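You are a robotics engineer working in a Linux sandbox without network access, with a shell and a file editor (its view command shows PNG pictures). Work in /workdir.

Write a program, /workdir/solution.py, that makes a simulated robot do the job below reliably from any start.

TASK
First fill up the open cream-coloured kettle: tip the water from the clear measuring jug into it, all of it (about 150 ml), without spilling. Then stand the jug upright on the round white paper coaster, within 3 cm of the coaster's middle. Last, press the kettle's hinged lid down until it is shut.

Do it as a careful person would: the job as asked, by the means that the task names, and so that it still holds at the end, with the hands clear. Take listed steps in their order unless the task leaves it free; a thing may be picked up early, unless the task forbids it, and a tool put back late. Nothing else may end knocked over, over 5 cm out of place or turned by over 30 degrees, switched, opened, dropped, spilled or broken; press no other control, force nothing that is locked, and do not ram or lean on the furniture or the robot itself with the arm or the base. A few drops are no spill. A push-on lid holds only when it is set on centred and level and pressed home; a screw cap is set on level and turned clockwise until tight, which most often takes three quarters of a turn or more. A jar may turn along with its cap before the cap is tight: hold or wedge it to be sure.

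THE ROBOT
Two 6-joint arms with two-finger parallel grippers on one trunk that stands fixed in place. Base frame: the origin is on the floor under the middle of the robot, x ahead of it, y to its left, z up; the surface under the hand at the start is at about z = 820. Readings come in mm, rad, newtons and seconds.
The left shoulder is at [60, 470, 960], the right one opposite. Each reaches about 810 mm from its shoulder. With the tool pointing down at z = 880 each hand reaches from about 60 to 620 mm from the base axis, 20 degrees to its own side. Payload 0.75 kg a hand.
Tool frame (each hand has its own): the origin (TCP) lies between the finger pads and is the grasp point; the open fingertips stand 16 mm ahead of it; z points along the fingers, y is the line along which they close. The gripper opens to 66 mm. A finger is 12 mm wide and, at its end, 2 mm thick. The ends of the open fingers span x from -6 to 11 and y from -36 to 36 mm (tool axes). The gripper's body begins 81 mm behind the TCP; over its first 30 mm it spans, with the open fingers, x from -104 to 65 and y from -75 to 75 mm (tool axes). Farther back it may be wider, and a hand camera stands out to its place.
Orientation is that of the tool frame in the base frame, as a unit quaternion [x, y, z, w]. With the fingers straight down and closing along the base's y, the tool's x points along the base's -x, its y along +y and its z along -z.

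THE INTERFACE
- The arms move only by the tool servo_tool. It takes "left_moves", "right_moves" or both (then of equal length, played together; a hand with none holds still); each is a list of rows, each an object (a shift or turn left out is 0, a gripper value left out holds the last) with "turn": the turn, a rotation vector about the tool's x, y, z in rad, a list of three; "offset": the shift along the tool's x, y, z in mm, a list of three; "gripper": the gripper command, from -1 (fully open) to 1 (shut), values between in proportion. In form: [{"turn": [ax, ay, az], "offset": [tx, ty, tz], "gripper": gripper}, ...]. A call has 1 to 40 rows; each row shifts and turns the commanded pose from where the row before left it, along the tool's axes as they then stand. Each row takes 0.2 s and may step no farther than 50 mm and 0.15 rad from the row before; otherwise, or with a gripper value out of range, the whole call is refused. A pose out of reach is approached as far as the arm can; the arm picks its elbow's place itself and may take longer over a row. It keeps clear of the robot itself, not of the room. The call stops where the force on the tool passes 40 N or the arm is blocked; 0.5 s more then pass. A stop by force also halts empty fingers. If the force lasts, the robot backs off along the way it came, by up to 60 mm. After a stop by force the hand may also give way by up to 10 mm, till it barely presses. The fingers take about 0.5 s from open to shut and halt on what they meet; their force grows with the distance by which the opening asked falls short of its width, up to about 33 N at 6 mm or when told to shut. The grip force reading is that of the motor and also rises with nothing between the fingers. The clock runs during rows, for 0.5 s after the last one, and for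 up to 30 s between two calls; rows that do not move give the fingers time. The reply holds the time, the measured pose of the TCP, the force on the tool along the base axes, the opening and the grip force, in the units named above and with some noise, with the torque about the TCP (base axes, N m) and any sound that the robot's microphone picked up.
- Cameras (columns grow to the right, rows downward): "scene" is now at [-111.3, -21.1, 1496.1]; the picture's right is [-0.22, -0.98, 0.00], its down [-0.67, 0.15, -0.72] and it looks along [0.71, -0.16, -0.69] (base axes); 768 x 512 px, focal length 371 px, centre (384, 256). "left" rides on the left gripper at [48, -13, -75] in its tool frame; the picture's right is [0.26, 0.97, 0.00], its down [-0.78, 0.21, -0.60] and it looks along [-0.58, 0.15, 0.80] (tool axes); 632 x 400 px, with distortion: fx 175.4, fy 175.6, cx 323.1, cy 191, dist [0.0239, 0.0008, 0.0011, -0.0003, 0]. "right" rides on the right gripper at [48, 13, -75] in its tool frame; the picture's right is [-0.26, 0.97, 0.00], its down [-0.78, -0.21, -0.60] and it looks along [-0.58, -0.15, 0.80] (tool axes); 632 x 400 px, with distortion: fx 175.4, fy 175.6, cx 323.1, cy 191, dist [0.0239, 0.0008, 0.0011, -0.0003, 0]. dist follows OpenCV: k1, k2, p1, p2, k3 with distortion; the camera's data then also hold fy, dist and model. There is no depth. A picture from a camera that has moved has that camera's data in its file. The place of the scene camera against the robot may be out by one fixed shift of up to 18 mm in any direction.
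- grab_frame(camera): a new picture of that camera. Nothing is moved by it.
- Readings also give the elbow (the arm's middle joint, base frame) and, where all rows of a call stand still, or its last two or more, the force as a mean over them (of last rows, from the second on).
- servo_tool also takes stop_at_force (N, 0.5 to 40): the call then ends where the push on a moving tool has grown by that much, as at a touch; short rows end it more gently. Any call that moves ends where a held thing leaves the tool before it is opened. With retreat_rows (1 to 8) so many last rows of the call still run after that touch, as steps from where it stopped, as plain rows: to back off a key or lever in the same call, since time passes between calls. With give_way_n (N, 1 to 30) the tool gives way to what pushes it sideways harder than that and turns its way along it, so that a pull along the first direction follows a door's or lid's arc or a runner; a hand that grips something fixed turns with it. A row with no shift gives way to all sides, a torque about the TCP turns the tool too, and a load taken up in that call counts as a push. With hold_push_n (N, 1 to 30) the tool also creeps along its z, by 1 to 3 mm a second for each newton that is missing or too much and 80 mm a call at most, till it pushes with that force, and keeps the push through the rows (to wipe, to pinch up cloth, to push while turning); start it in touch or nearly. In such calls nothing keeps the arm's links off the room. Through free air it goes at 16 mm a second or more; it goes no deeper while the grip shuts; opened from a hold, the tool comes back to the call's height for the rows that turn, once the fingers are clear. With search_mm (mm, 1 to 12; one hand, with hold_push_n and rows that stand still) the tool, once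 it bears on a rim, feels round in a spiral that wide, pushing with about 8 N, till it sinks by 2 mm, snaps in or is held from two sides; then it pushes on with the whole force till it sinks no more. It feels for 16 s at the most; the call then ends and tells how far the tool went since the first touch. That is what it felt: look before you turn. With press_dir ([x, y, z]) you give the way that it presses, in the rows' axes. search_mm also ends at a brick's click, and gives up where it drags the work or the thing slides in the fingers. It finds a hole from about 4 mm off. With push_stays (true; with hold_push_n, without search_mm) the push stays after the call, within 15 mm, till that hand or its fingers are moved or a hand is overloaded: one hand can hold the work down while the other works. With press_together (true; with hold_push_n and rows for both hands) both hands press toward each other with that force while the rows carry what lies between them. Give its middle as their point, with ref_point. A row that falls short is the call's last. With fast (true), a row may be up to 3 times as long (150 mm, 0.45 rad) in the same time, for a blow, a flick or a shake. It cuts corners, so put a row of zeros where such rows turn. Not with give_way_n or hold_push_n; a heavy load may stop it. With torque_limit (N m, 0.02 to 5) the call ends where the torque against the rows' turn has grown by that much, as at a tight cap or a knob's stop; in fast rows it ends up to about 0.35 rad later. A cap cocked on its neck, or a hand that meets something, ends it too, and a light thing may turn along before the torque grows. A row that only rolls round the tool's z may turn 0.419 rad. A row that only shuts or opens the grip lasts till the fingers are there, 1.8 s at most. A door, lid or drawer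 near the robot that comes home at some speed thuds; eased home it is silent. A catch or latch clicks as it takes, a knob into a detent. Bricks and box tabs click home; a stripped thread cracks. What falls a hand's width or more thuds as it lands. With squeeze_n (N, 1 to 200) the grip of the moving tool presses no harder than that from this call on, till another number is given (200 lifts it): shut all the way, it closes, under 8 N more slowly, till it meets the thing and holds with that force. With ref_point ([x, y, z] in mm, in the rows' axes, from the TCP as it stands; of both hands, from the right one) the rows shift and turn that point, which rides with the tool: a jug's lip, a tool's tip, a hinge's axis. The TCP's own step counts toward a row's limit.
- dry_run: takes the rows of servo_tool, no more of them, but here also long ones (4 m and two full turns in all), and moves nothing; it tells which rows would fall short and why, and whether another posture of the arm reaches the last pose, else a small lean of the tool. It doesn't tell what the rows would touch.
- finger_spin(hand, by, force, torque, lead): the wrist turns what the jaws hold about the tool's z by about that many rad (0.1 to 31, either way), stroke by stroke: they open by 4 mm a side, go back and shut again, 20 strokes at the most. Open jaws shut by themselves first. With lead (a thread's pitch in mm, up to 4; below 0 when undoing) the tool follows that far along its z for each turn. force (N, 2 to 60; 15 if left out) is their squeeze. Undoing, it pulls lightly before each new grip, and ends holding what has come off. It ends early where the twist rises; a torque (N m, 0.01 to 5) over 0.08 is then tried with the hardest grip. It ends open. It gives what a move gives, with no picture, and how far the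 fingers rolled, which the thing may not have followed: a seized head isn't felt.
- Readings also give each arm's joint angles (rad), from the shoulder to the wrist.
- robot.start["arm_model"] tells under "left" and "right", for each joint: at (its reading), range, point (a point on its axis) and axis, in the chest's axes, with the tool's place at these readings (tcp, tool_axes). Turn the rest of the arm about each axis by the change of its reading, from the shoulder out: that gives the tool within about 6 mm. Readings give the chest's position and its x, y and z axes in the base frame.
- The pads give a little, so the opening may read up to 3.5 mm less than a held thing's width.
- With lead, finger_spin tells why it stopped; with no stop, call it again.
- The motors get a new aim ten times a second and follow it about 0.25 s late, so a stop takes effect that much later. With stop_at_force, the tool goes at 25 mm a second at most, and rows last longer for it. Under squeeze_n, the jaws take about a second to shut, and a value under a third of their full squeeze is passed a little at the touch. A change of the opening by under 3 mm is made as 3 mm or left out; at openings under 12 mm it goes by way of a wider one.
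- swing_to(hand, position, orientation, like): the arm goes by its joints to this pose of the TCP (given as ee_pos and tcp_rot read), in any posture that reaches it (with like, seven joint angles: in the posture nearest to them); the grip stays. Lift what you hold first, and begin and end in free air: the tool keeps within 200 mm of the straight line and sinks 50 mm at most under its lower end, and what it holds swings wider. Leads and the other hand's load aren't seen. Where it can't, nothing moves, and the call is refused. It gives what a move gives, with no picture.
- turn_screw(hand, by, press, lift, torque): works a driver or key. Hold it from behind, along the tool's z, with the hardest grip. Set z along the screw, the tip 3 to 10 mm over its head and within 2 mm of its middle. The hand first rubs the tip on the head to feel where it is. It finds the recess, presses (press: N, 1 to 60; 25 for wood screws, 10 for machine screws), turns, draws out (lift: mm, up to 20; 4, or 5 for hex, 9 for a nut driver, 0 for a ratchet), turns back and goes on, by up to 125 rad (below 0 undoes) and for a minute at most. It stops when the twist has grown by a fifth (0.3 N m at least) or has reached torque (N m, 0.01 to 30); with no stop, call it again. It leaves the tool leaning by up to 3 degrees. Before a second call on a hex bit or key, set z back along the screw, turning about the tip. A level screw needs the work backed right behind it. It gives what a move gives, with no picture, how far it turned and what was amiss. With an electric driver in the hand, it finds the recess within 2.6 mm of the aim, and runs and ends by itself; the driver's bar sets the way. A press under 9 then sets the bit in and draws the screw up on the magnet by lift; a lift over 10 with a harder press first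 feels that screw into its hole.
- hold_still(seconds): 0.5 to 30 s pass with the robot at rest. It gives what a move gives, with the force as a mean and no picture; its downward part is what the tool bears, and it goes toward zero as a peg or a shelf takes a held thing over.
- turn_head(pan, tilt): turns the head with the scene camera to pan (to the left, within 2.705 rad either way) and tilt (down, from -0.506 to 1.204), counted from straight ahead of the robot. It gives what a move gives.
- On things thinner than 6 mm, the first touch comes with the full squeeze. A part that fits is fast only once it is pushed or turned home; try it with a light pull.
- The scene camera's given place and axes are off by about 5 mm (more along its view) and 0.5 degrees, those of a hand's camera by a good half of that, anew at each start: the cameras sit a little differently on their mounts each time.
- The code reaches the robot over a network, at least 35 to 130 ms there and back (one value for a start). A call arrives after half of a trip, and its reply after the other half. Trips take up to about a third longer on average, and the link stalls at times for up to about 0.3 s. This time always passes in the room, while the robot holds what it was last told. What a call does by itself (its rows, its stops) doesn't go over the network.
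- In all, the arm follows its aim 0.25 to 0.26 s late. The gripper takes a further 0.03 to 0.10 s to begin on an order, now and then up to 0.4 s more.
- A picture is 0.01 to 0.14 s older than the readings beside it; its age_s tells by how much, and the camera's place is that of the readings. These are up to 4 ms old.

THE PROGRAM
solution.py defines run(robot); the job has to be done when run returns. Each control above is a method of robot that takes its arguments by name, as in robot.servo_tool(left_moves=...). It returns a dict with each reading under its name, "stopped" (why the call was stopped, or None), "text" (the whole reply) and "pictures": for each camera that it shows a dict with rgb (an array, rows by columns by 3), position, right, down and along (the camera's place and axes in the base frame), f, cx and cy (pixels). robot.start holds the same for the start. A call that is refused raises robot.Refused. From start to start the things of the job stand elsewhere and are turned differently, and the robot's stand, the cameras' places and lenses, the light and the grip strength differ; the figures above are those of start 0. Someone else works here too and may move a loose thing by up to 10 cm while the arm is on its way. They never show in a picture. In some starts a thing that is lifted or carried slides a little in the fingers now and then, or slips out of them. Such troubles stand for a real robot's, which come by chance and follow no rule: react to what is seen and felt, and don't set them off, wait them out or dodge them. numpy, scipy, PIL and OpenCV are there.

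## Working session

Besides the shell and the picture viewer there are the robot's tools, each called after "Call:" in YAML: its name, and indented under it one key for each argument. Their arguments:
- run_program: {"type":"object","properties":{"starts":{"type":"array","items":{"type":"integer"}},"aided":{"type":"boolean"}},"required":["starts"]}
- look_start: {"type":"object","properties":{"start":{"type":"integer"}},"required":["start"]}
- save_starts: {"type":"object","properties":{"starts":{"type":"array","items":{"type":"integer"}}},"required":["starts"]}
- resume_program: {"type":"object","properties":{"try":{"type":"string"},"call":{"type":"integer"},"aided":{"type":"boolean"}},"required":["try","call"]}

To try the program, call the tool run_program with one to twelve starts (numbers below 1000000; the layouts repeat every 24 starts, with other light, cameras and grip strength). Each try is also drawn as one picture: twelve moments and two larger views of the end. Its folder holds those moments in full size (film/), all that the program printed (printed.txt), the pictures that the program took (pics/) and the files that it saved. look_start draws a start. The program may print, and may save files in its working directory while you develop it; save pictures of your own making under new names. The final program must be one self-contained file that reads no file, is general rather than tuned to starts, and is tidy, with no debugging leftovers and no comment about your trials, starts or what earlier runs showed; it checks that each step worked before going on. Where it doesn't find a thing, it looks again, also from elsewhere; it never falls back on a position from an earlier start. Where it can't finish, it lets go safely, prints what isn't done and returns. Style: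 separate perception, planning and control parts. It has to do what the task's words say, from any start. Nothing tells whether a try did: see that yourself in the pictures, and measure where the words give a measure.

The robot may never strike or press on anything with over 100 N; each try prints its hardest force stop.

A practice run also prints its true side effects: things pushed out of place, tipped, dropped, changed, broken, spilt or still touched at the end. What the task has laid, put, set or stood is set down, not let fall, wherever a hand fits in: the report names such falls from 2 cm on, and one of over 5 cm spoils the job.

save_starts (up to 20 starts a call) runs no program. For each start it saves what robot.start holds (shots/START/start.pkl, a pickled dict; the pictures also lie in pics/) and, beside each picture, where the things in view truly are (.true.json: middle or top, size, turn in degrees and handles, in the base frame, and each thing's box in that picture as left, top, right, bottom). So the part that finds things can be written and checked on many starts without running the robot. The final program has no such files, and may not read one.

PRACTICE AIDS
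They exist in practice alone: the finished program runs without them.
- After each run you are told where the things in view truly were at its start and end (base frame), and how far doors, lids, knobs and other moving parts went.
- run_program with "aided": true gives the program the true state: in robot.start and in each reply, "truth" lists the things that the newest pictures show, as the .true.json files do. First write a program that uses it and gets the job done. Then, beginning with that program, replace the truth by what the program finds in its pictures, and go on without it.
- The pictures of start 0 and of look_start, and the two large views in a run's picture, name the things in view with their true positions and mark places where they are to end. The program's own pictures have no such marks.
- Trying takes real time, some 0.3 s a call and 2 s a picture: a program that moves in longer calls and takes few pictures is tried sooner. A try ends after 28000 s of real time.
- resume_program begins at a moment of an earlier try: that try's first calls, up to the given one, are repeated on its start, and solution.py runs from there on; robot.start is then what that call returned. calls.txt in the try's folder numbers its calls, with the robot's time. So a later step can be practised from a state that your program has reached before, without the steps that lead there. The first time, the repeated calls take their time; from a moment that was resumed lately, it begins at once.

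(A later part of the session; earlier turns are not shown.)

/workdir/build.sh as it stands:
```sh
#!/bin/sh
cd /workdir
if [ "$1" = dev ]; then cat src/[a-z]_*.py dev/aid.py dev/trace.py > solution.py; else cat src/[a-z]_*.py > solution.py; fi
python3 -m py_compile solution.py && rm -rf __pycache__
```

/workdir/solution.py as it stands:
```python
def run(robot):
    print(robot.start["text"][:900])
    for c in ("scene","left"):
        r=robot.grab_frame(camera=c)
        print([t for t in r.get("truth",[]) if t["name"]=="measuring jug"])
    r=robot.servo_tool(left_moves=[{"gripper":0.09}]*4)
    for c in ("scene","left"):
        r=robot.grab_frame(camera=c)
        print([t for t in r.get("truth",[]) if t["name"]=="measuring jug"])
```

```bash
cd /workdir/dev && export OMP_NUM_THREADS=1 OPENBLAS_NUM_THREADS=1; time (python3 feas.py $(seq 0 11) > o0.txt & python3 feas.py $(seq 12 23) > o1.txt; wait); cat o0.txt o1.txt | cut -c1-230; cd .. && ./build.sh dev
```

```text
0 26 spots 3 mugs | pour right g1 take 1.0 w0.87 m21 route 2.2 | down ([369.0, 166.0], 105) | left g1 ([661.0, 220.0], 90) take [1.2 1.2] | lid right 3.9
1 30 spots 3 mugs | pour right g1 take 1.1 w1.00 m29 route 1.5 | down ([474.0, 32.0], 75) | left g1 ([721.0, 200.0], 40) take [1.2 1.2] | lid right 4.8
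2 21 spots 4 mugs | pour left g1 take 1.2 w1.00 m29 route 1.4 | coaster ([489.0, 222.0], 0) 1.2 | lid right 3.9
3 18 spots 4 mugs | pour left g1 take 1.2 w0.80 m19 route 1.3 | coaster ([587.0, 271.0], 20) 1.2 | lid right 3.9
4 16 spots 4 mugs | pour right g1 take 1.2 w1.00 m29 route 1.5 | down ([359.0, 119.0], 90) | left g1 ([662.0, 168.0], 80) take [1.2 1.2] | lid right 4.1
5 14 spots 4 mugs | STAGE left g1 ([402.0, 90.0], 91)->([362.0, 90.0], 0) | pour right g10 take 0.7 w0.96 m24 route 1.5 | down ([402.0, 90.0], -45) | left g9 ([624.0, 171.0], -50) take [1.1 1.2] | lid right 6.7
6 22 spots 3 mugs | pour left g2 take 0.5 w0.96 m24 route 1.5 | coaster ([602.0, 330.0], 10) 0.7 | lid right 3.4
7 21 spots 3 mugs | pour right g1 take 1.2 w0.80 m19 route 2.4 | down ([331.0, 39.0], 60) | left g1 ([577.0, 192.0], 70) take [1.2 1.2] | lid right 3.6
8 22 spots 4 mugs | STAGE left g1 ([347.0, 133.0], 91)->([347.0, 133.0], 0) | pour right g10 take 0.7 w0.68 m17 route 1.5 | down ([347.0, 133.0], -45) | left g9 ([565.0, 165.0], -50) take [1.1 1.2] | lid right 5.6
9 30 spots 4 mugs | no coaster | pour left g1 take 1.2 w0.96 m24 route 1.4 | coaster ([566.0, 258.0], 10) 1.1 | lid right 3.4
10 26 spots 3 mugs | no coaster | pour right g1 take 1.2 w0.80 m19 route 2.2 | down ([425.0, 109.0], 90) | left g1 ([600.0, 250.0], 90) take [1.2 1.2] | lid right 3.6
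11 23 spots 5 mugs | pour left g0 take 0.9 w0.59 m30 route 0.5 | coaster ([558.0, 151.0], 20) 1.2 | lid right 3.8
12 29 spots 3 mugs | STAGE left g1 ([468.0, 137.0], 91)->([468.0, 137.0], 0) | pour right g9 take 1.2 w1.00 m29 route 1.3 | down ([428.0, 97.0], -45) | left g10 ([747.0, 207.0], -80) take [0.7 0.5] | lid right 5.8
13 15 spots 3 mugs | no coaster | STAGE left g1 ([471.0, 223.0], 91)->([431.0, 183.0], 105) | pour right g1 take 0.6 w1.00 m29 route 1.4 | down ([431.0, 183.0], 105) | left g1 ([611.0, 250.0], 90) take [0.6 1.2] | lid right 5.2
14 30 spots 4 mugs | STAGE left g37 ([508.0, 91.0], 91)->([348.0, 91.0], 150) | pour left g8 take 1.1 w0.99 m31 route 0.9 | coaster ([654.0, 217.0], -80) 1.2 | lid right 5.5
15 30 spots 2 mugs | pour left g1 take 1.2 w0.80 m19 route 1.3 | coaster ([613.0, 348.0], 20) 1.2 | lid right 3.5
16 22 spots 5 mugs | pour right g1 take 1.2 w1.00 m29 route 1.8 | down ([300.0, 153.0], 90) | left g1 ([621.0, 266.0], 40) take [1.2 1.2] | lid right 4.4
17 16 spots 5 mugs | pour left g1 take 1.2 w0.87 m21 route 1.4 | coaster ([496.0, 172.0], 0) 1.2 | lid right 3.7
18 18 spots 3 mugs | no coaster | STAGE left g36 ([437.0, 152.0], 91)->([437.0, 152.0], 75) | pour left g1 take 1.0 w0.87 m21 route 1.6 | coaster ([570.0, 162.0], 0) 1.2 | lid right 4.5
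19 30 spots 3 mugs | no coaster | STAGE left g1 ([498.0, 215.0], 93)->([338.0, 175.0], 105) | pour right g1 take 1.2 w0.99 m26 route 1.3 | down ([338.0, 175.0], 105) | left g1 ([600.0, 250.0], 90) take [1.2 1.2] | lid right 5.1
20 30 spots 4 mugs | pour left g1 take 1.2 w0.99 m31 route 1.5 | coaster ([598.0, 340.0], 50) 0.9 | lid right 3.5
21 30 spots 5 mugs | pour right g1 take 1.0 w1.00 m31 route 1.3 | down ([497.0, 115.0], 90) | left g1 ([633.0, 284.0], 90) take [1.2 1.2] | lid right 4.5
22 24 spots 5 mugs | pour right g1 take 0.9 w1.00 m31 route 1.6 | down ([281.0, 135.0], 105) | left g1 ([490.0, 196.0], 90) take [1.2 1.2] | lid right 4.1
23 25 spots 4 mugs | no coaster | pour right g1 take 0.8 w1.00 m29 route 1.8 | down ([407.0, 146.0], 90) | left g1 ([600.0, 250.0], 90) take [1.  1.2] | lid right 4.2
real	0m54.520s
user	1m43.428s
sys	0m0.915s
```

Call:
run_program:
  starts: [22,19,21,18,14,12,101,102,103,104,105,106]
  aided: true

```text
start 22: the program ran to its end; ended at 159 s after 82 calls; force stops 0; side effects: none; picture: runs/015_start22/film.png
truly, at the start (base frame, mm): measuring jug middle [277.0, 132.0, 892.0], turned -90.0 degrees; kettle middle [403.0, -117.0, 918.0], turned 75.0 degrees; right coaster top [482.0, 206.0, 820.0], turned -56.0 degrees; kettle lid middle [409.0, -96.0, 1076.0], turned to 81.8 degrees (shut 0.0, open 82.0); make-up mirror arm middle [432.0, 682.0, 1380.0], turned to 60.0 degrees (shut 0.0, open 60.0); cleaning cloth middle [347.0, 398.0, 823.0], its own corners [[237.0, 513.0, 823.0], [231.0, 295.0, 823.0], [451.0, 288.0, 823.0], [457.0, 506.0, 823.0]], 100% lying open; mug middle [530.0, 490.0, 867.0], turned -20.0 degrees; mirror cloth middle [347.0, 658.0, 823.0], its own corners [[237.0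, 773.0, 823.0], [230.0, 556.0, 823.0], [450.0, 548.0, 823.0], [457.0, 765.0, 823.0]], 100% lying open; spent reed middle [650.0, -452.0, 917.0], turned -90.0 degrees
truly, at the end (base frame, mm): measuring jug middle [497.0, 200.0, 893.0], turned -68.0 degrees; kettle middle [403.0, -117.0, 918.0], turned 75.0 degrees; right coaster top [482.0, 206.0, 820.0], turned -56.0 degrees; kettle lid middle [395.0, -144.0, 1019.0], turned to -0.0 degrees (shut 0.0, open 82.0); make-up mirror arm middle [432.0, 682.0, 1380.0], turned to 60.0 degrees (shut 0.0, open 60.0); cleaning cloth middle [347.0, 398.0, 823.0], its own corners [[237.0, 513.0, 823.0], [231.0, 295.0, 823.0], [451.0, 288.0, 823.0], [457.0, 506.0, 823.0]], 100% lying open; mug middle [530.0, 490.0, 867.0], turned -20.0 degrees; mirror cloth middle [347.0, 658.0, 823.0], its own corners [[237.0, 773.0, 823.0], [230.0, 556.0, 823.0], [450.0, 548.0, 823.0], [457.0, 765.0, 823.0]], 100% lying open; spent reed middle [650.0, -452.0, 917.0], turned -90.0 degrees
truly, parts that move: kettle lid turns from 0 (shut) to 82 (open) degrees: 81.8 at the start, -0 to 81.8 on the way, -0 at the end; make-up mirror arm turns from 0 (shut) to 60 (open) degrees: 60 at the start, 60 to 60 on the way, 60 at the end; make-up mirror turns from 0 (shut) to 35 (open) degrees: -0 at the start, -0 to -0 on the way, -0 at the end; hair dryer switch slides from 0 (shut) to 16 (open) mm: -0 at the start, -0 to -0 on the way, -0 at the end; small spray bottle trigger turns from 0 (shut) to 20 (open) degrees: -0 at the start, -0 to -0 on the way, -0 at the end
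Done: fill the kettle
Done: stand the jug on the coaster
Done: shut the lid
Done: see that the jug is still on the coaster

start 19: the program ran to its end; ended at 288 s after 162 calls; force stops 0; side effects: none; picture: runs/015_start19/film.png
truly, at the start (base frame, mm): measuring jug middle [492.0, 191.0, 892.0], turned -90.0 degrees; kettle middle [456.0, -77.0, 918.0], turned 131.0 degrees; kettle lid middle [442.0, -61.0, 1076.0], turned to 81.8 degrees (shut 0.0, open 82.0); cleaning cloth middle [447.0, 398.0, 823.0], its own corners [[337.0, 513.0, 823.0], [331.0, 295.0, 823.0], [551.0, 288.0, 823.0], [557.0, 506.0, 823.0]], 100% lying open; mirror cloth middle [447.0, 658.0, 823.0], its own corners [[337.0, 773.0, 823.0], [330.0, 556.0, 823.0], [550.0, 548.0, 823.0], [557.0, 765.0, 823.0]], 100% lying open; mug middle [630.0, 490.0, 867.0], turned -20.0 degrees
truly, at the end (base frame, mm): measuring jug middle [651.0, 185.0, 893.0], turned -89.0 degrees; kettle middle [456.0, -77.0, 918.0], turned 131.0 degrees; right coaster top [654.0, 187.0, 820.0], turned 15.0 degrees; kettle lid middle [474.0, -99.0, 1019.0], turned to -0.0 degrees (shut 0.0, open 82.0); cleaning cloth middle [447.0, 398.0, 823.0], its own corners [[337.0, 513.0, 823.0], [331.0, 295.0, 823.0], [551.0, 288.0, 823.0], [557.0, 506.0, 823.0]], 100% lying open; mirror cloth middle [447.0, 658.0, 823.0], its own corners [[337.0, 773.0, 823.0], [330.0, 556.0, 823.0], [550.0, 548.0, 823.0], [557.0, 765.0, 823.0]], 100% lying open; mug middle [630.0, 490.0, 867.0], turned -20.0 degrees
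truly, parts that move: kettle lid turns from 0 (shut) to 82 (open) degrees: 81.8 at the start, -0 to 81.8 on the way, -0 at the end; kettle switch turns from 0 (shut) to 14 (open) degrees: 0 at the start, 0 to 0 on the way, 0 at the end; top linen drawer slides from 0 (shut) to 360 (open) mm: 0 at the start, 0 to 0 on the way, 0 at the end; small spray bottle trigger turns from 0 (shut) to 20 (open) degrees: -0 at the start, -0 to -0 on the way, -0 at the end; make-up mirror arm turns from 0 (shut) to 60 (open) degrees: 60 at the start, 60 to 60 on the way, 60 at the end
Done: fill the kettle
Done: stand the jug on the coaster
Done: shut the lid
Done: see that the jug is still on the coaster

start 21: the program ran to its end; ended at 200 s after 107 calls; force stops 0; side effects: none; picture: runs/015_start21/film.png
truly, at the start (base frame, mm): measuring jug middle [490.0, 100.0, 892.0], turned -90.0 degrees; kettle middle [419.0, -171.0, 918.0], turned 45.0 degrees; right coaster top [625.0, 280.0, 820.0], turned -20.0 degrees; kettle lid middle [434.0, -155.0, 1076.0], turned to 81.8 degrees (shut 0.0, open 82.0); make-up mirror arm middle [482.0, 632.0, 1380.0], turned to 60.0 degrees (shut 0.0, open 60.0); cleaning cloth middle [397.0, 348.0, 823.0], its own corners [[287.0, 463.0, 823.0], [281.0, 245.0, 823.0], [501.0, 238.0, 823.0], [507.0, 456.0, 823.0]], 100% lying open; mirror cloth middle [397.0, 608.0, 823.0], its own corners [[287.0, 723.0, 823.0], [280.0, 506.0, 823.0], [500.0, 498.0, 823.0], [507.0, 715.0, 823.0]], 100% lying open; mug middle [580.0, 440.0, 867.0], turned -20.0 degrees; make-up mirror middle [533.0, 602.0, 1480.0], turned to -0.0 degrees (shut 0.0, open 35.0)
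truly, at the end (base frame, mm): measuring jug middle [618.0, 273.0, 893.0], turned -90.0 degrees; kettle middle [419.0, -171.0, 918.0], turned 45.0 degrees; kettle lid middle [399.0, -190.0, 1019.0], turned to -0.0 degrees (shut 0.0, open 82.0); make-up mirror arm middle [482.0, 632.0, 1380.0], turned to 60.0 degrees (shut 0.0, open 60.0); cleaning cloth middle [397.0, 348.0, 823.0], its own corners [[287.0, 463.0, 823.0], [281.0, 245.0, 823.0], [501.0, 238.0, 823.0], [507.0, 456.0, 823.0]], 100% lying open; mirror cloth middle [397.0, 608.0, 823.0], its own corners [[287.0, 723.0, 823.0], [280.0, 506.0, 823.0], [500.0, 498.0, 823.0], [507.0, 715.0, 823.0]], 100% lying open; mug middle [580.0, 440.0, 867.0], turned -20.0 degrees; make-up mirror middle [533.0, 602.0, 1480.0], turned to -0.0 degrees (shut 0.0, open 35.0)
truly, parts that move: kettle lid turns from 0 (shut) to 82 (open) degrees: 81.8 at the start, -0 to 81.8 on the way, -0 at the end; make-up mirror arm turns from 0 (shut) to 60 (open) degrees: 60 at the start, 60 to 60 on the way, 60 at the end; make-up mirror turns from 0 (shut) to 35 (open) degrees: -0 at the start, -0 to -0 on the way, -0 at the end; kettle switch turns from 0 (shut) to 14 (open) degrees: 0 at the start, 0 to 0 on the way, 0 at the end; top linen drawer slides from 0 (shut) to 360 (open) mm: 0 at the start, 0 to 0 on the way, 0 at the end; small spray bottle trigger turns from 0 (shut) to 20 (open) degrees: -0 at the start, -0 to -0 on the way, -0 at the end; hair dryer switch slides from 0 (shut) to 16 (open) mm: -0 at the start, -0 to -0 on the way, -0 at the end
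Done: fill the kettle
Done: stand the jug on the coaster
Done: shut the lid
Done: see that the jug is still on the coaster

start 18: the program ran to its end; ended at 183 s after 100 calls; force stops 0; side effects: none; picture: runs/015_start18/film.png
truly, at the start (base frame, mm): measuring jug middle [422.0, 127.0, 892.0], turned -90.0 degrees; kettle middle [358.0, -115.0, 918.0], turned -61.0 degrees; right coaster top [570.0, 162.0, 820.0], turned -18.0 degrees; kettle lid middle [369.0, -133.0, 1076.0], turned to 81.8 degrees (shut 0.0, open 82.0); cleaning cloth middle [397.0, 348.0, 823.0], its own corners [[287.0, 463.0, 823.0], [281.0, 245.0, 823.0], [501.0, 238.0, 823.0], [507.0, 456.0, 823.0]], 100% lying open; mirror cloth middle [397.0, 608.0, 823.0], its own corners [[287.0, 723.0, 823.0], [280.0, 506.0, 823.0], [500.0, 498.0, 823.0], [507.0, 715.0, 823.0]], 100% lying open; mug middle [580.0, 440.0, 867.0], turned -20.0 degrees; kettle switch middle [285.0, -182.0, 842.0], turned to 0.0 degrees (shut 0.0, open 14.0)
truly, at the end (base frame, mm): measuring jug middle [563.0, 163.0, 893.0], turned -179.0 degrees; kettle middle [358.0, -115.0, 918.0], turned -61.0 degrees; kettle lid middle [345.0, -90.0, 1019.0], turned to -0.0 degrees (shut 0.0, open 82.0); cleaning cloth middle [397.0, 348.0, 823.0], its own corners [[287.0, 463.0, 823.0], [281.0, 245.0, 823.0], [501.0, 238.0, 823.0], [507.0, 456.0, 823.0]], 100% lying open; mirror cloth middle [397.0, 608.0, 823.0], its own corners [[287.0, 723.0, 823.0], [280.0, 506.0, 823.0], [500.0, 498.0, 823.0], [507.0, 715.0, 823.0]], 100% lying open; mug middle [580.0, 440.0, 867.0], turned -20.0 degrees; kettle switch middle [285.0, -182.0, 842.0], turned to 0.0 degrees (shut 0.0, open 14.0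)
truly, parts that move: kettle lid turns from 0 (shut) to 82 (open) degrees: 81.8 at the start, -0 to 81.8 on the way, -0 at the end; kettle switch turns from 0 (shut) to 14 (open) degrees: 0 at the start, 0 to 0 on the way, 0 at the end; top linen drawer slides from 0 (shut) to 360 (open) mm: 0 at the start, 0 to 0 on the way, 0 at the end; small spray bottle trigger turns from 0 (shut) to 20 (open) degrees: -0 at the start, -0 to -0 on the way, -0 at the end; make-up mirror turns from 0 (shut) to 35 (open) degrees: -0 at the start, -0 to -0 on the way, -0 at the end; hair dryer switch slides from 0 (shut) to 16 (open) mm: -0 at the start, -0 to -0 on the way, -0 at the end; make-up mirror arm turns from 0 (shut) to 60 (open) degrees: 60 at the start, 60 to 60 on the way, 60 at the end
Done: fill the kettle
Done: stand the jug on the coaster
Done: shut the lid
Done: see that the jug is still on the coaster

start 14: the program ran to its end; ended at 190 s after 103 calls; force stops 0; side effects: none; picture: runs/015_start14/film.png
truly, at the start (base frame, mm): measuring jug middle [519.0, 83.0, 892.0], turned -90.0 degrees; kettle middle [355.0, -161.0, 918.0], turned -115.0 degrees; right coaster top [664.0, 221.0, 820.0], turned -77.0 degrees; kettle lid middle [346.0, -181.0, 1076.0], turned to 81.8 degrees (shut 0.0, open 82.0); make-up mirror arm middle [482.0, 632.0, 1380.0], turned to 60.0 degrees (shut 0.0, open 60.0); cleaning cloth middle [397.0, 348.0, 823.0], its own corners [[287.0, 463.0, 823.0], [281.0, 245.0, 823.0], [501.0, 238.0, 823.0], [507.0, 456.0, 823.0]], 100% lying open; mirror cloth middle [397.0, 608.0, 823.0], its own corners [[287.0, 723.0, 823.0], [280.0, 506.0, 823.0], [500.0, 498.0, 823.0], [507.0, 715.0, 823.0]],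 100% lying open; mug middle [580.0, 440.0, 867.0], turned -20.0 degrees; make-up mirror middle [533.0, 602.0, 1480.0], turned to -0.0 degrees (shut 0.0, open 35.0)
truly, at the end (base frame, mm): measuring jug middle [666.0, 229.0, 893.0], turned 107.0 degrees; kettle middle [355.0, -161.0, 918.0], turned -115.0 degrees; kettle lid middle [367.0, -136.0, 1019.0], turned to -0.0 degrees (shut 0.0, open 82.0); make-up mirror arm middle [482.0, 632.0, 1380.0], turned to 60.0 degrees (shut 0.0, open 60.0); cleaning cloth middle [397.0, 348.0, 823.0], its own corners [[287.0, 463.0, 823.0], [281.0, 245.0, 823.0], [501.0, 238.0, 823.0], [507.0, 456.0, 823.0]], 100% lying open; mirror cloth middle [397.0, 608.0, 823.0], its own corners [[287.0, 723.0, 823.0], [280.0, 506.0, 823.0], [500.0, 498.0, 823.0], [507.0, 715.0, 823.0]], 100% lying open; mug middle [580.0, 440.0, 867.0], turned -20.0 degrees; make-up mirror middle [533.0, 602.0, 1480.0], turned to -0.0 degrees (shut 0.0, open 35.0)
truly, parts that move: kettle lid turns from 0 (shut) to 82 (open) degrees: 81.8 at the start, -0 to 81.8 on the way, -0 at the end; make-up mirror arm turns from 0 (shut) to 60 (open) degrees: 60 at the start, 60 to 60 on the way, 60 at the end; make-up mirror turns from 0 (shut) to 35 (open) degrees: -0 at the start, -0 to -0 on the way, -0 at the end; kettle switch turns from 0 (shut) to 14 (open) degrees: 0 at the start, 0 to 0 on the way, 0 at the end; top linen drawer slides from 0 (shut) to 360 (open) mm: 0 at the start, 0 to 0 on the way, 0 at the end; small spray bottle trigger turns from 0 (shut) to 20 (open) degrees: -0 at the start, -0 to -0 on the way, -0 at the end; hair dryer switch slides from 0 (shut) to 16 (open) mm: -0 at the start, -0 to -0 on the way, -0 at the end
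Done: fill the kettle
Done: stand the jug on the coaster
Done: shut the lid
Done: see that the jug is still on the coaster

start 12: the program ran to its end; ended at 246 s after 139 calls; force stops 0; side effects: none; picture: runs/015_start12/film.png
truly, at the start (base frame, mm): measuring jug middle [452.0, 130.0, 892.0], turned -90.0 degrees; kettle middle [543.0, -237.0, 918.0], turned -49.0 degrees; right coaster top [735.0, 217.0, 820.0], turned 141.0 degrees; kettle lid middle [557.0, -253.0, 1076.0], turned to 81.8 degrees (shut 0.0, open 82.0); make-up mirror arm middle [582.0, 632.0, 1380.0], turned to 60.0 degrees (shut 0.0, open 60.0); kettle switch middle [486.0, -318.0, 842.0], turned to 0.0 degrees (shut 0.0, open 14.0); cleaning cloth middle [497.0, 348.0, 823.0], its own corners [[387.0, 463.0, 823.0], [381.0, 245.0, 823.0], [601.0, 238.0, 823.0], [607.0, 456.0, 823.0]], 100% lying open; mirror cloth middle [497.0, 608.0, 823.0], its own corners [[387.0, 723.0, 823.0], [380.0, 506.0, 823.0], [600.0, 498.0, 823.0], [607.0, 715.0, 823.0]], 100% lying open
truly, at the end (base frame, mm): measuring jug middle [729.0, 228.0, 893.0], turned 104.0 degrees; kettle middle [543.0, -237.0, 918.0], turned -49.0 degrees; right coaster top [735.0, 217.0, 820.0], turned 141.0 degrees; kettle lid middle [525.0, -215.0, 1019.0], turned to -0.0 degrees (shut 0.0, open 82.0); make-up mirror arm middle [582.0, 632.0, 1380.0], turned to 60.0 degrees (shut 0.0, open 60.0); kettle switch middle [486.0, -318.0, 842.0], turned to 0.0 degrees (shut 0.0, open 14.0); mirror cloth middle [497.0, 608.0, 823.0], its own corners [[387.0, 723.0, 823.0], [380.0, 506.0, 823.0], [600.0, 498.0, 823.0], [607.0, 715.0, 823.0]], 100% lying open; cleaning cloth middle [497.0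, 348.0, 823.0], its own corners [[387.0, 463.0, 823.0], [381.0, 245.0, 823.0], [601.0, 238.0, 823.0], [607.0, 456.0, 823.0]], 100% lying open
truly, parts that move: kettle lid turns from 0 (shut) to 82 (open) degrees: 81.8 at the start, -0 to 81.8 on the way, -0 at the end; make-up mirror arm turns from 0 (shut) to 60 (open) degrees: 60 at the start, 60 to 60 on the way, 60 at the end; kettle switch turns from 0 (shut) to 14 (open) degrees: 0 at the start, 0 to 0 on the way, 0 at the end; top linen drawer slides from 0 (shut) to 360 (open) mm: 0 at the start, 0 to 0 on the way, 0 at the end; small spray bottle trigger turns from 0 (shut) to 20 (open) degrees: -0 at the start, -0 to -0 on the way, -0 at the end
Done: fill the kettle
Done: stand the jug on the coaster
Done: shut the lid
Done: see that the jug is still on the coaster

start 101: the program ran to its end; ended at 143 s after 75 calls; force stops 0; side effects: none; picture: runs/015_start101/film.png
truly, at the start (base frame, mm): measuring jug middle [379.0, 81.0, 892.0], turned -90.0 degrees; kettle middle [390.0, -161.0, 918.0], turned -64.0 degrees; right coaster top [596.0, 175.0, 820.0], turned 179.0 degrees; kettle lid middle [400.0, -180.0, 1076.0], turned to 81.8 degrees (shut 0.0, open 82.0); make-up mirror arm middle [482.0, 582.0, 1380.0], turned to 60.0 degrees (shut 0.0, open 60.0); mirror cloth middle [397.0, 558.0, 823.0], its own corners [[287.0, 673.0, 823.0], [280.0, 456.0, 823.0], [500.0, 448.0, 823.0], [507.0, 665.0, 823.0]], 100% lying open; cleaning cloth middle [397.0, 298.0, 823.0], its own corners [[287.0, 413.0, 823.0], [281.0, 195.0, 823.0], [501.0, 188.0, 823.0], [507.0, 406.0, 823.0]], 100% lying open; kettle switch middle [314.0, -225.0, 842.0], turned to 0.0 degrees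 (shut 0.0, open 14.0); make-up mirror middle [533.0, 552.0, 1480.0], turned to -0.0 degrees (shut 0.0, open 35.0); mug middle [580.0, 390.0, 867.0], turned -20.0 degrees
truly, at the end (base frame, mm): measuring jug middle [589.0, 168.0, 893.0], turned -168.0 degrees; kettle middle [390.0, -161.0, 918.0], turned -64.0 degrees; right coaster top [596.0, 175.0, 820.0], turned 179.0 degrees; kettle lid middle [378.0, -136.0, 1019.0], turned to -0.0 degrees (shut 0.0, open 82.0); make-up mirror arm middle [482.0, 582.0, 1380.0], turned to 60.0 degrees (shut 0.0, open 60.0); mirror cloth middle [397.0, 558.0, 823.0], its own corners [[287.0, 673.0, 823.0], [280.0, 456.0, 823.0], [500.0, 448.0, 823.0], [507.0, 665.0, 823.0]], 100% lying open; cleaning cloth middle [397.0, 298.0, 823.0], its own corners [[287.0, 413.0, 823.0], [281.0, 195.0, 823.0], [501.0, 188.0, 823.0], [507.0, 406.0, 823.0]], 100% lying open; make-up mirror middle [533.0, 552.0, 1480.0], turned to -0.0 degrees (shut 0.0, open 35.0); kettle switch middle [314.0, -225.0, 842.0], turned to 0.0 degrees (shut 0.0, open 14.0); mug middle [580.0, 390.0, 867.0], turned -20.0 degrees
truly, parts that move: kettle lid turns from 0 (shut) to 82 (open) degrees: 81.8 at the start, -0 to 81.8 on the way, -0 at the end; make-up mirror arm turns from 0 (shut) to 60 (open) degrees: 60 at the start, 60 to 60 on the way, 60 at the end; kettle switch turns from 0 (shut) to 14 (open) degrees: 0 at the start, 0 to 0 on the way, 0 at the end; make-up mirror turns from 0 (shut) to 35 (open) degrees: -0 at the start, -0 to -0 on the way, -0 at the end; top linen drawer slides from 0 (shut) to 360 (open) mm: 0 at the start, 0 to 0 on the way, 0 at the end; small spray bottle trigger turns from 0 (shut) to 20 (open) degrees: -0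 at the start, -0 to -0 on the way, -0 at the end
Done: fill the kettle
Done: stand the jug on the coaster
Done: shut the lid
Done: see that the jug is still on the coaster

start 102: the program ran to its end; ended at 198 s after 107 calls; force stops 0; side effects: none; picture: runs/015_start102/film.png
truly, at the start (base frame, mm): measuring jug middle [423.0, 180.0, 892.0], turned -90.0 degrees; kettle middle [373.0, -79.0, 918.0], turned -47.0 degrees; right coaster top [594.0, 316.0, 820.0], turned 2.0 degrees; kettle lid middle [388.0, -94.0, 1076.0], turned to 81.8 degrees (shut 0.0, open 82.0); cleaning cloth middle [397.0, 398.0, 823.0], its own corners [[287.0, 513.0, 823.0], [281.0, 295.0, 823.0], [501.0, 288.0, 823.0], [507.0, 506.0, 823.0]], 100% lying open; make-up mirror arm middle [482.0, 682.0, 1380.0], turned to 60.0 degrees (shut 0.0, open 60.0); mirror cloth middle [397.0, 658.0, 823.0], its own corners [[287.0, 773.0, 823.0], [280.0, 556.0, 823.0], [500.0, 548.0, 823.0], [507.0, 765.0, 823.0]], 100% lying open; mug middle [580.0, 490.0, 867.0], turned -20.0 degrees; make-up mirror middle [533.0, 652.0, 1480.0], turned to -0.0 degrees (shut 0.0, open 35.0); kettle switch middle [319.0, -163.0, 842.0], turned to 0.0 degrees (shut 0.0, open 14.0)
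truly, at the end (base frame, mm): measuring jug middle [589.0, 316.0, 893.0], turned -169.0 degrees; kettle middle [373.0, -79.0, 918.0], turned -47.0 degrees; right coaster top [594.0, 316.0, 820.0], turned 2.0 degrees; kettle lid middle [354.0, -58.0, 1019.0], turned to -0.0 degrees (shut 0.0, open 82.0); cleaning cloth middle [397.0, 398.0, 823.0], its own corners [[287.0, 513.0, 823.0], [281.0, 295.0, 823.0], [501.0, 288.0, 823.0], [507.0, 506.0, 823.0]], 100% lying open; make-up mirror arm middle [482.0, 682.0, 1380.0], turned to 60.0 degrees (shut 0.0, open 60.0); mirror cloth middle [397.0, 658.0, 823.0], its own corners [[287.0, 773.0, 823.0], [280.0, 556.0, 823.0], [500.0, 548.0, 823.0], [507.0, 765.0, 823.0]], 100% lying open; mug middle [580.0, 490.0, 867.0], turned -20.0 degrees; kettle switch middle [319.0, -163.0, 842.0], turned to 0.0 degrees (shut 0.0, open 14.0)
truly, parts that move: kettle lid turns from 0 (shut) to 82 (open) degrees: 81.8 at the start, -0 to 81.8 on the way, -0 at the end; make-up mirror arm turns from 0 (shut) to 60 (open) degrees: 60 at the start, 60 to 60 on the way, 60 at the end; make-up mirror turns from 0 (shut) to 35 (open) degrees: -0 at the start, -0 to -0 on the way, -0 at the end; kettle switch turns from 0 (shut) to 14 (open) degrees: 0 at the start, 0 to 0 on the way, 0 at the end; top linen drawer slides from 0 (shut) to 360 (open) mm: 0 at the start, 0 to 0 on the way, 0 at the end; small spray bottle trigger turns from 0 (shut) to 20 (open) degrees: -0 at the start, -0 to -0 on the way, -0 at the end
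Done: fill the kettle
Done: stand the jug on the coaster
Done: shut the lid
Done: see that the jug is still on the coaster

start 103: the program ran to its end; ended at 179 s after 102 calls; force stops 0; side effects: none; picture: runs/015_start103/film.png
truly, at the start (base frame, mm): measuring jug middle [325.0, 31.0, 892.0], turned -90.0 degrees; kettle middle [516.0, -170.0, 918.0], turned 3.0 degrees; right coaster top [571.0, 193.0, 820.0], turned 81.0 degrees; kettle lid middle [538.0, -169.0, 1076.0], turned to 81.8 degrees (shut 0.0, open 82.0); make-up mirror arm middle [482.0, 582.0, 1380.0], turned to 60.0 degrees (shut 0.0, open 60.0); mirror cloth middle [397.0, 558.0, 823.0], its own corners [[287.0, 673.0, 823.0], [280.0, 456.0, 823.0], [500.0, 448.0, 823.0], [507.0, 665.0, 823.0]], 100% lying open; cleaning cloth middle [397.0, 298.0, 823.0], its own corners [[287.0, 413.0, 823.0], [281.0, 195.0, 823.0], [501.0, 188.0, 823.0], [507.0, 406.0, 823.0]], 100% lying open; make-up mirror middle [533.0, 552.0, 1480.0], turned to -0.0 degrees (shut 0.0, open 35.0); mug middle [580.0, 390.0, 867.0], turned -20.0 degrees
truly, at the end (base frame, mm): measuring jug middle [566.0, 183.0, 893.0], turned -111.0 degrees; kettle middle [516.0, -170.0, 918.0], turned 3.0 degrees; right coaster top [573.0, 194.0, 820.0], turned 80.0 degrees; kettle lid middle [488.0, -171.0, 1019.0], turned to -0.0 degrees (shut 0.0, open 82.0); make-up mirror arm middle [482.0, 582.0, 1380.0], turned to 60.0 degrees (shut 0.0, open 60.0); mirror cloth middle [397.0, 558.0, 823.0], its own corners [[287.0, 673.0, 823.0], [280.0, 456.0, 823.0], [500.0, 448.0, 823.0], [507.0, 665.0, 823.0]], 100% lying open; cleaning cloth middle [397.0, 298.0, 823.0], its own corners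 [[287.0, 413.0, 823.0], [281.0, 195.0, 823.0], [501.0, 188.0, 823.0], [507.0, 406.0, 823.0]], 100% lying open; make-up mirror middle [533.0, 552.0, 1480.0], turned to -0.0 degrees (shut 0.0, open 35.0); mug middle [580.0, 390.0, 867.0], turned -20.0 degrees
truly, parts that move: kettle lid turns from 0 (shut) to 82 (open) degrees: 81.8 at the start, -0 to 81.8 on the way, -0 at the end; make-up mirror arm turns from 0 (shut) to 60 (open) degrees: 60 at the start, 60 to 60 on the way, 60 at the end; make-up mirror turns from 0 (shut) to 35 (open) degrees: -0 at the start, -0 to -0 on the way, -0 at the end; small spray bottle trigger turns from 0 (shut) to 20 (open) degrees: -0 at the start, -0 to -0 on the way, -0 at the end; hair dryer switch slides from 0 (shut) to 16 (open) mm: -0 at the start, -0 to -0 on the way, -0 at the end; top linen drawer slides from 0 (shut) to 360 (open) mm: 0 at the start, 0 to 0 on the way, 0 at the end; kettle switch turns from 0 (shut) to 14 (open) degrees: 0 at the start, 0 to 0 on the way, 0 at the end
Done: fill the kettle
Done: stand the jug on the coaster
Done: shut the lid
Done: see that the jug is still on the coaster

start 104: the program ran to its end; ended at 202 s after 113 calls; force stops 0; side effects: none; picture: runs/015_start104/film.png
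truly, at the start (base frame, mm): measuring jug middle [329.0, 121.0, 892.0], turned -90.0 degrees; kettle middle [447.0, -123.0, 918.0], turned -105.0 degrees; right coaster top [542.0, 169.0, 820.0], turned -179.0 degrees; kettle lid middle [441.0, -144.0, 1076.0], turned to 81.8 degrees (shut 0.0, open 82.0); cleaning cloth middle [397.0, 348.0, 823.0], its own corners [[287.0, 463.0, 823.0], [281.0, 245.0, 823.0], [501.0, 238.0, 823.0], [507.0, 456.0, 823.0]], 100% lying open; mirror cloth middle [397.0, 608.0, 823.0], its own corners [[287.0, 723.0, 823.0], [280.0, 506.0, 823.0], [500.0, 498.0, 823.0], [507.0, 715.0, 823.0]], 100% lying open; mug middle [580.0, 440.0, 867.0], turned -20.0 degrees
truly, at the end (base frame, mm): measuring jug middle [537.0, 176.0, 893.0], turned 94.0 degrees; kettle middle [447.0, -123.0, 918.0], turned -105.0 degrees; kettle lid middle [455.0, -96.0, 1019.0], turned to -0.0 degrees (shut 0.0, open 82.0); cleaning cloth middle [397.0, 348.0, 823.0], its own corners [[287.0, 463.0, 823.0], [281.0, 245.0, 823.0], [501.0, 238.0, 823.0], [507.0, 456.0, 823.0]], 100% lying open; mirror cloth middle [397.0, 608.0, 823.0], its own corners [[287.0, 723.0, 823.0], [280.0, 506.0, 823.0], [500.0, 498.0, 823.0], [507.0, 715.0, 823.0]], 100% lying open; mug middle [580.0, 440.0, 867.0], turned -20.0 degrees
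truly, parts that move: kettle lid turns from 0 (shut) to 82 (open) degrees: 81.8 at the start, -0 to 81.8 on the way, -0 at the end; kettle switch turns from 0 (shut) to 14 (open) degrees: 0 at the start, 0 to 0 on the way, 0 at the end; make-up mirror arm turns from 0 (shut) to 60 (open) degrees: 60 at the start, 60 to 60 on the way, 60 at the end; make-up mirror turns from 0 (shut) to 35 (open) degrees: -0 at the start, -0 to -0 on the way, -0 at the end; top linen drawer slides from 0 (shut) to 360 (open) mm: 0 at the start, 0 to 0 on the way, 0 at the end; small spray bottle trigger turns from 0 (shut) to 20 (open) degrees: -0 at the start, -0 to -0 on the way, -0 at the end; hair dryer switch slides from 0 (shut) to 16 (open) mm: -0 at the start, -0 to -0 on the way, -0 at the end
Done: fill the kettle
Done: stand the jug on the coaster
Done: shut the lid
Done: see that the jug is still on the coaster

start 105: the program ran to its end; ended at 139 s after 76 calls; force stops 0; side effects: none; picture: runs/015_start105/film.png
truly, at the start (base frame, mm): measuring jug middle [404.0, 164.0, 892.0], turned -90.0 degrees; kettle middle [342.0, -118.0, 918.0], turned -50.0 degrees; kettle lid middle [357.0, -134.0, 1076.0], turned to 81.8 degrees (shut 0.0, open 82.0); cleaning cloth middle [347.0, 398.0, 823.0], its own corners [[237.0, 513.0, 823.0], [231.0, 295.0, 823.0], [451.0, 288.0, 823.0], [457.0, 506.0, 823.0]], 100% lying open; mug middle [530.0, 490.0, 867.0], turned -20.0 degrees; mirror cloth middle [347.0, 658.0, 823.0], its own corners [[237.0, 773.0, 823.0], [230.0, 556.0, 823.0], [450.0, 548.0, 823.0], [457.0, 765.0, 823.0]], 100% lying open; kettle switch middle [284.0, -199.0, 842.0], turned to 0.0 degrees (shut 0.0, open 14.0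); spent reed middle [650.0, -452.0, 917.0], turned -90.0 degrees
truly, at the end (base frame, mm): measuring jug middle [556.0, 249.0, 893.0], turned -161.0 degrees; kettle middle [342.0, -118.0, 918.0], turned -50.0 degrees; kettle lid middle [325.0, -96.0, 1019.0], turned to -0.0 degrees (shut 0.0, open 82.0); cleaning cloth middle [347.0, 398.0, 823.0], its own corners [[237.0, 513.0, 823.0], [231.0, 295.0, 823.0], [451.0, 288.0, 823.0], [457.0, 506.0, 823.0]], 100% lying open; mug middle [530.0, 490.0, 867.0], turned -20.0 degrees; mirror cloth middle [347.0, 658.0, 823.0], its own corners [[237.0, 773.0, 823.0], [230.0, 556.0, 823.0], [450.0, 548.0, 823.0], [457.0, 765.0, 823.0]], 100% lying open; kettle switch middle [284.0, -199.0, 842.0], turned to 0.0 degrees (shut 0.0, open 14.0); spent reed middle [650.0, -452.0, 917.0], turned -90.0 degrees
truly, parts that move: kettle lid turns from 0 (shut) to 82 (open) degrees: 81.8 at the start, -0 to 81.8 on the way, -0 at the end; kettle switch turns from 0 (shut) to 14 (open) degrees: 0 at the start, 0 to 0 on the way, 0 at the end; small spray bottle trigger turns from 0 (shut) to 20 (open) degrees: -0 at the start, -0 to -0 on the way, -0 at the end; top linen drawer slides from 0 (shut) to 360 (open) mm: 0 at the start, 0 to 0 on the way, 0 at the end; make-up mirror arm turns from 0 (shut) to 60 (open) degrees: 60 at the start, 60 to 60 on the way, 60 at the end; make-up mirror turns from 0 (shut) to 35 (open) degrees: -0 at the start, -0 to -0 on the way, -0 at the end
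Done: fill the kettle
Done: stand the jug on the coaster
Done: shut the lid
Done: see that the jug is still on the coaster

start 106: the program ran to its end; ended at 179 s after 106 calls; force stops 0; side effects: none; picture: runs/015_start106/film.png
truly, at the start (base frame, mm): measuring jug middle [407.0, 104.0, 892.0], turned -90.0 degrees; kettle middle [493.0, -148.0, 918.0], turned 0.0 degrees; kettle lid middle [515.0, -147.0, 1076.0], turned to 81.8 degrees (shut 0.0, open 82.0); cleaning cloth middle [447.0, 348.0, 823.0], its own corners [[337.0, 463.0, 823.0], [331.0, 245.0, 823.0], [551.0, 238.0, 823.0], [557.0, 456.0, 823.0]], 100% lying open; mirror cloth middle [447.0, 608.0, 823.0], its own corners [[337.0, 723.0, 823.0], [330.0, 506.0, 823.0], [550.0, 498.0, 823.0], [557.0, 715.0, 823.0]], 100% lying open; mug middle [630.0, 440.0, 867.0], turned -20.0 degrees; kettle switch middle [518.0, -244.0, 842.0], turned to 0.0 degrees (shut 0.0, open 14.0)
truly, at the end (base frame, mm): measuring jug middle [548.0, 160.0, 893.0], turned -92.0 degrees; kettle middle [493.0, -148.0, 918.0], turned 0.0 degrees; right coaster top [562.0, 176.0, 820.0], turned 109.0 degrees; kettle lid middle [465.0, -147.0, 1019.0], turned to -0.0 degrees (shut 0.0, open 82.0); cleaning cloth middle [447.0, 348.0, 823.0], its own corners [[337.0, 463.0, 823.0], [331.0, 245.0, 823.0], [551.0, 238.0, 823.0], [557.0, 456.0, 823.0]], 100% lying open; mirror cloth middle [447.0, 608.0, 823.0], its own corners [[337.0, 723.0, 823.0], [330.0, 506.0, 823.0], [550.0, 498.0, 823.0], [557.0, 715.0, 823.0]], 100% lying open; kettle switch middle [518.0, -244.0, 842.0], turned to 0.0 degrees (shut 0.0, open 14.0); mug middle [630.0, 440.0, 867.0], turned -20.0 degrees
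truly, parts that move: kettle lid turns from 0 (shut) to 82 (open) degrees: 81.8 at the start, -0 to 81.8 on the way, -0 at the end; kettle switch turns from 0 (shut) to 14 (open) degrees: 0 at the start, 0 to 0 on the way, 0 at the end; make-up mirror arm turns from 0 (shut) to 60 (open) degrees: 60 at the start, 60 to 60 on the way, 60 at the end; make-up mirror turns from 0 (shut) to 35 (open) degrees: -0 at the start, -0 to -0 on the way, -0 at the end; top linen drawer slides from 0 (shut) to 360 (open) mm: 0 at the start, 0 to 0 on the way, 0 at the end; small spray bottle trigger turns from 0 (shut) to 20 (open) degrees: -0 at the start, -0 to -0 on the way, -0 at the end; hair dryer switch slides from 0 (shut) to 16 (open) mm: -0 at the start, -0 to -0 on the way, -0 at the end
Done: fill the kettle
Done: stand the jug on the coaster
Done: shut the lid
Done: see that the jug is still on the coaster
```

```bash
cd /workdir; ls; ls runs | tail -30; wc -l src/*.py; cat build.sh
```

```text
build.sh
dev
m1.png
m2.png
pics
runs
shots
solution.py
src
src_v011
start0
012_start11
012_start13
012_start2
012_start3
012_start4
012_start6
012_start7
013_start15
013_start16
013_start17
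013_start18
013_start19
013_start20
013_start21
013_start22
013_start23
013_start6
014_start22
015_start101
015_start102
015_start103
015_start104
015_start105
015_start106
015_start12
015_start14
015_start18
015_start19
015_start21
015_start22
  124 src/a_geom.py
   99 src/b_shapes.py
  516 src/c_see.py
  494 src/d_plan.py
  156 src/e_ctrl.py
  419 src/f_job.py
 1808 total
#!/bin/sh
cd /workdir
if [ "$1" = dev ]; then cat src/[a-z]_*.py dev/aid.py dev/trace.py > solution.py; else cat src/[a-z]_*.py > solution.py; fi
python3 -m py_compile solution.py && rm -rf __pycache__
```

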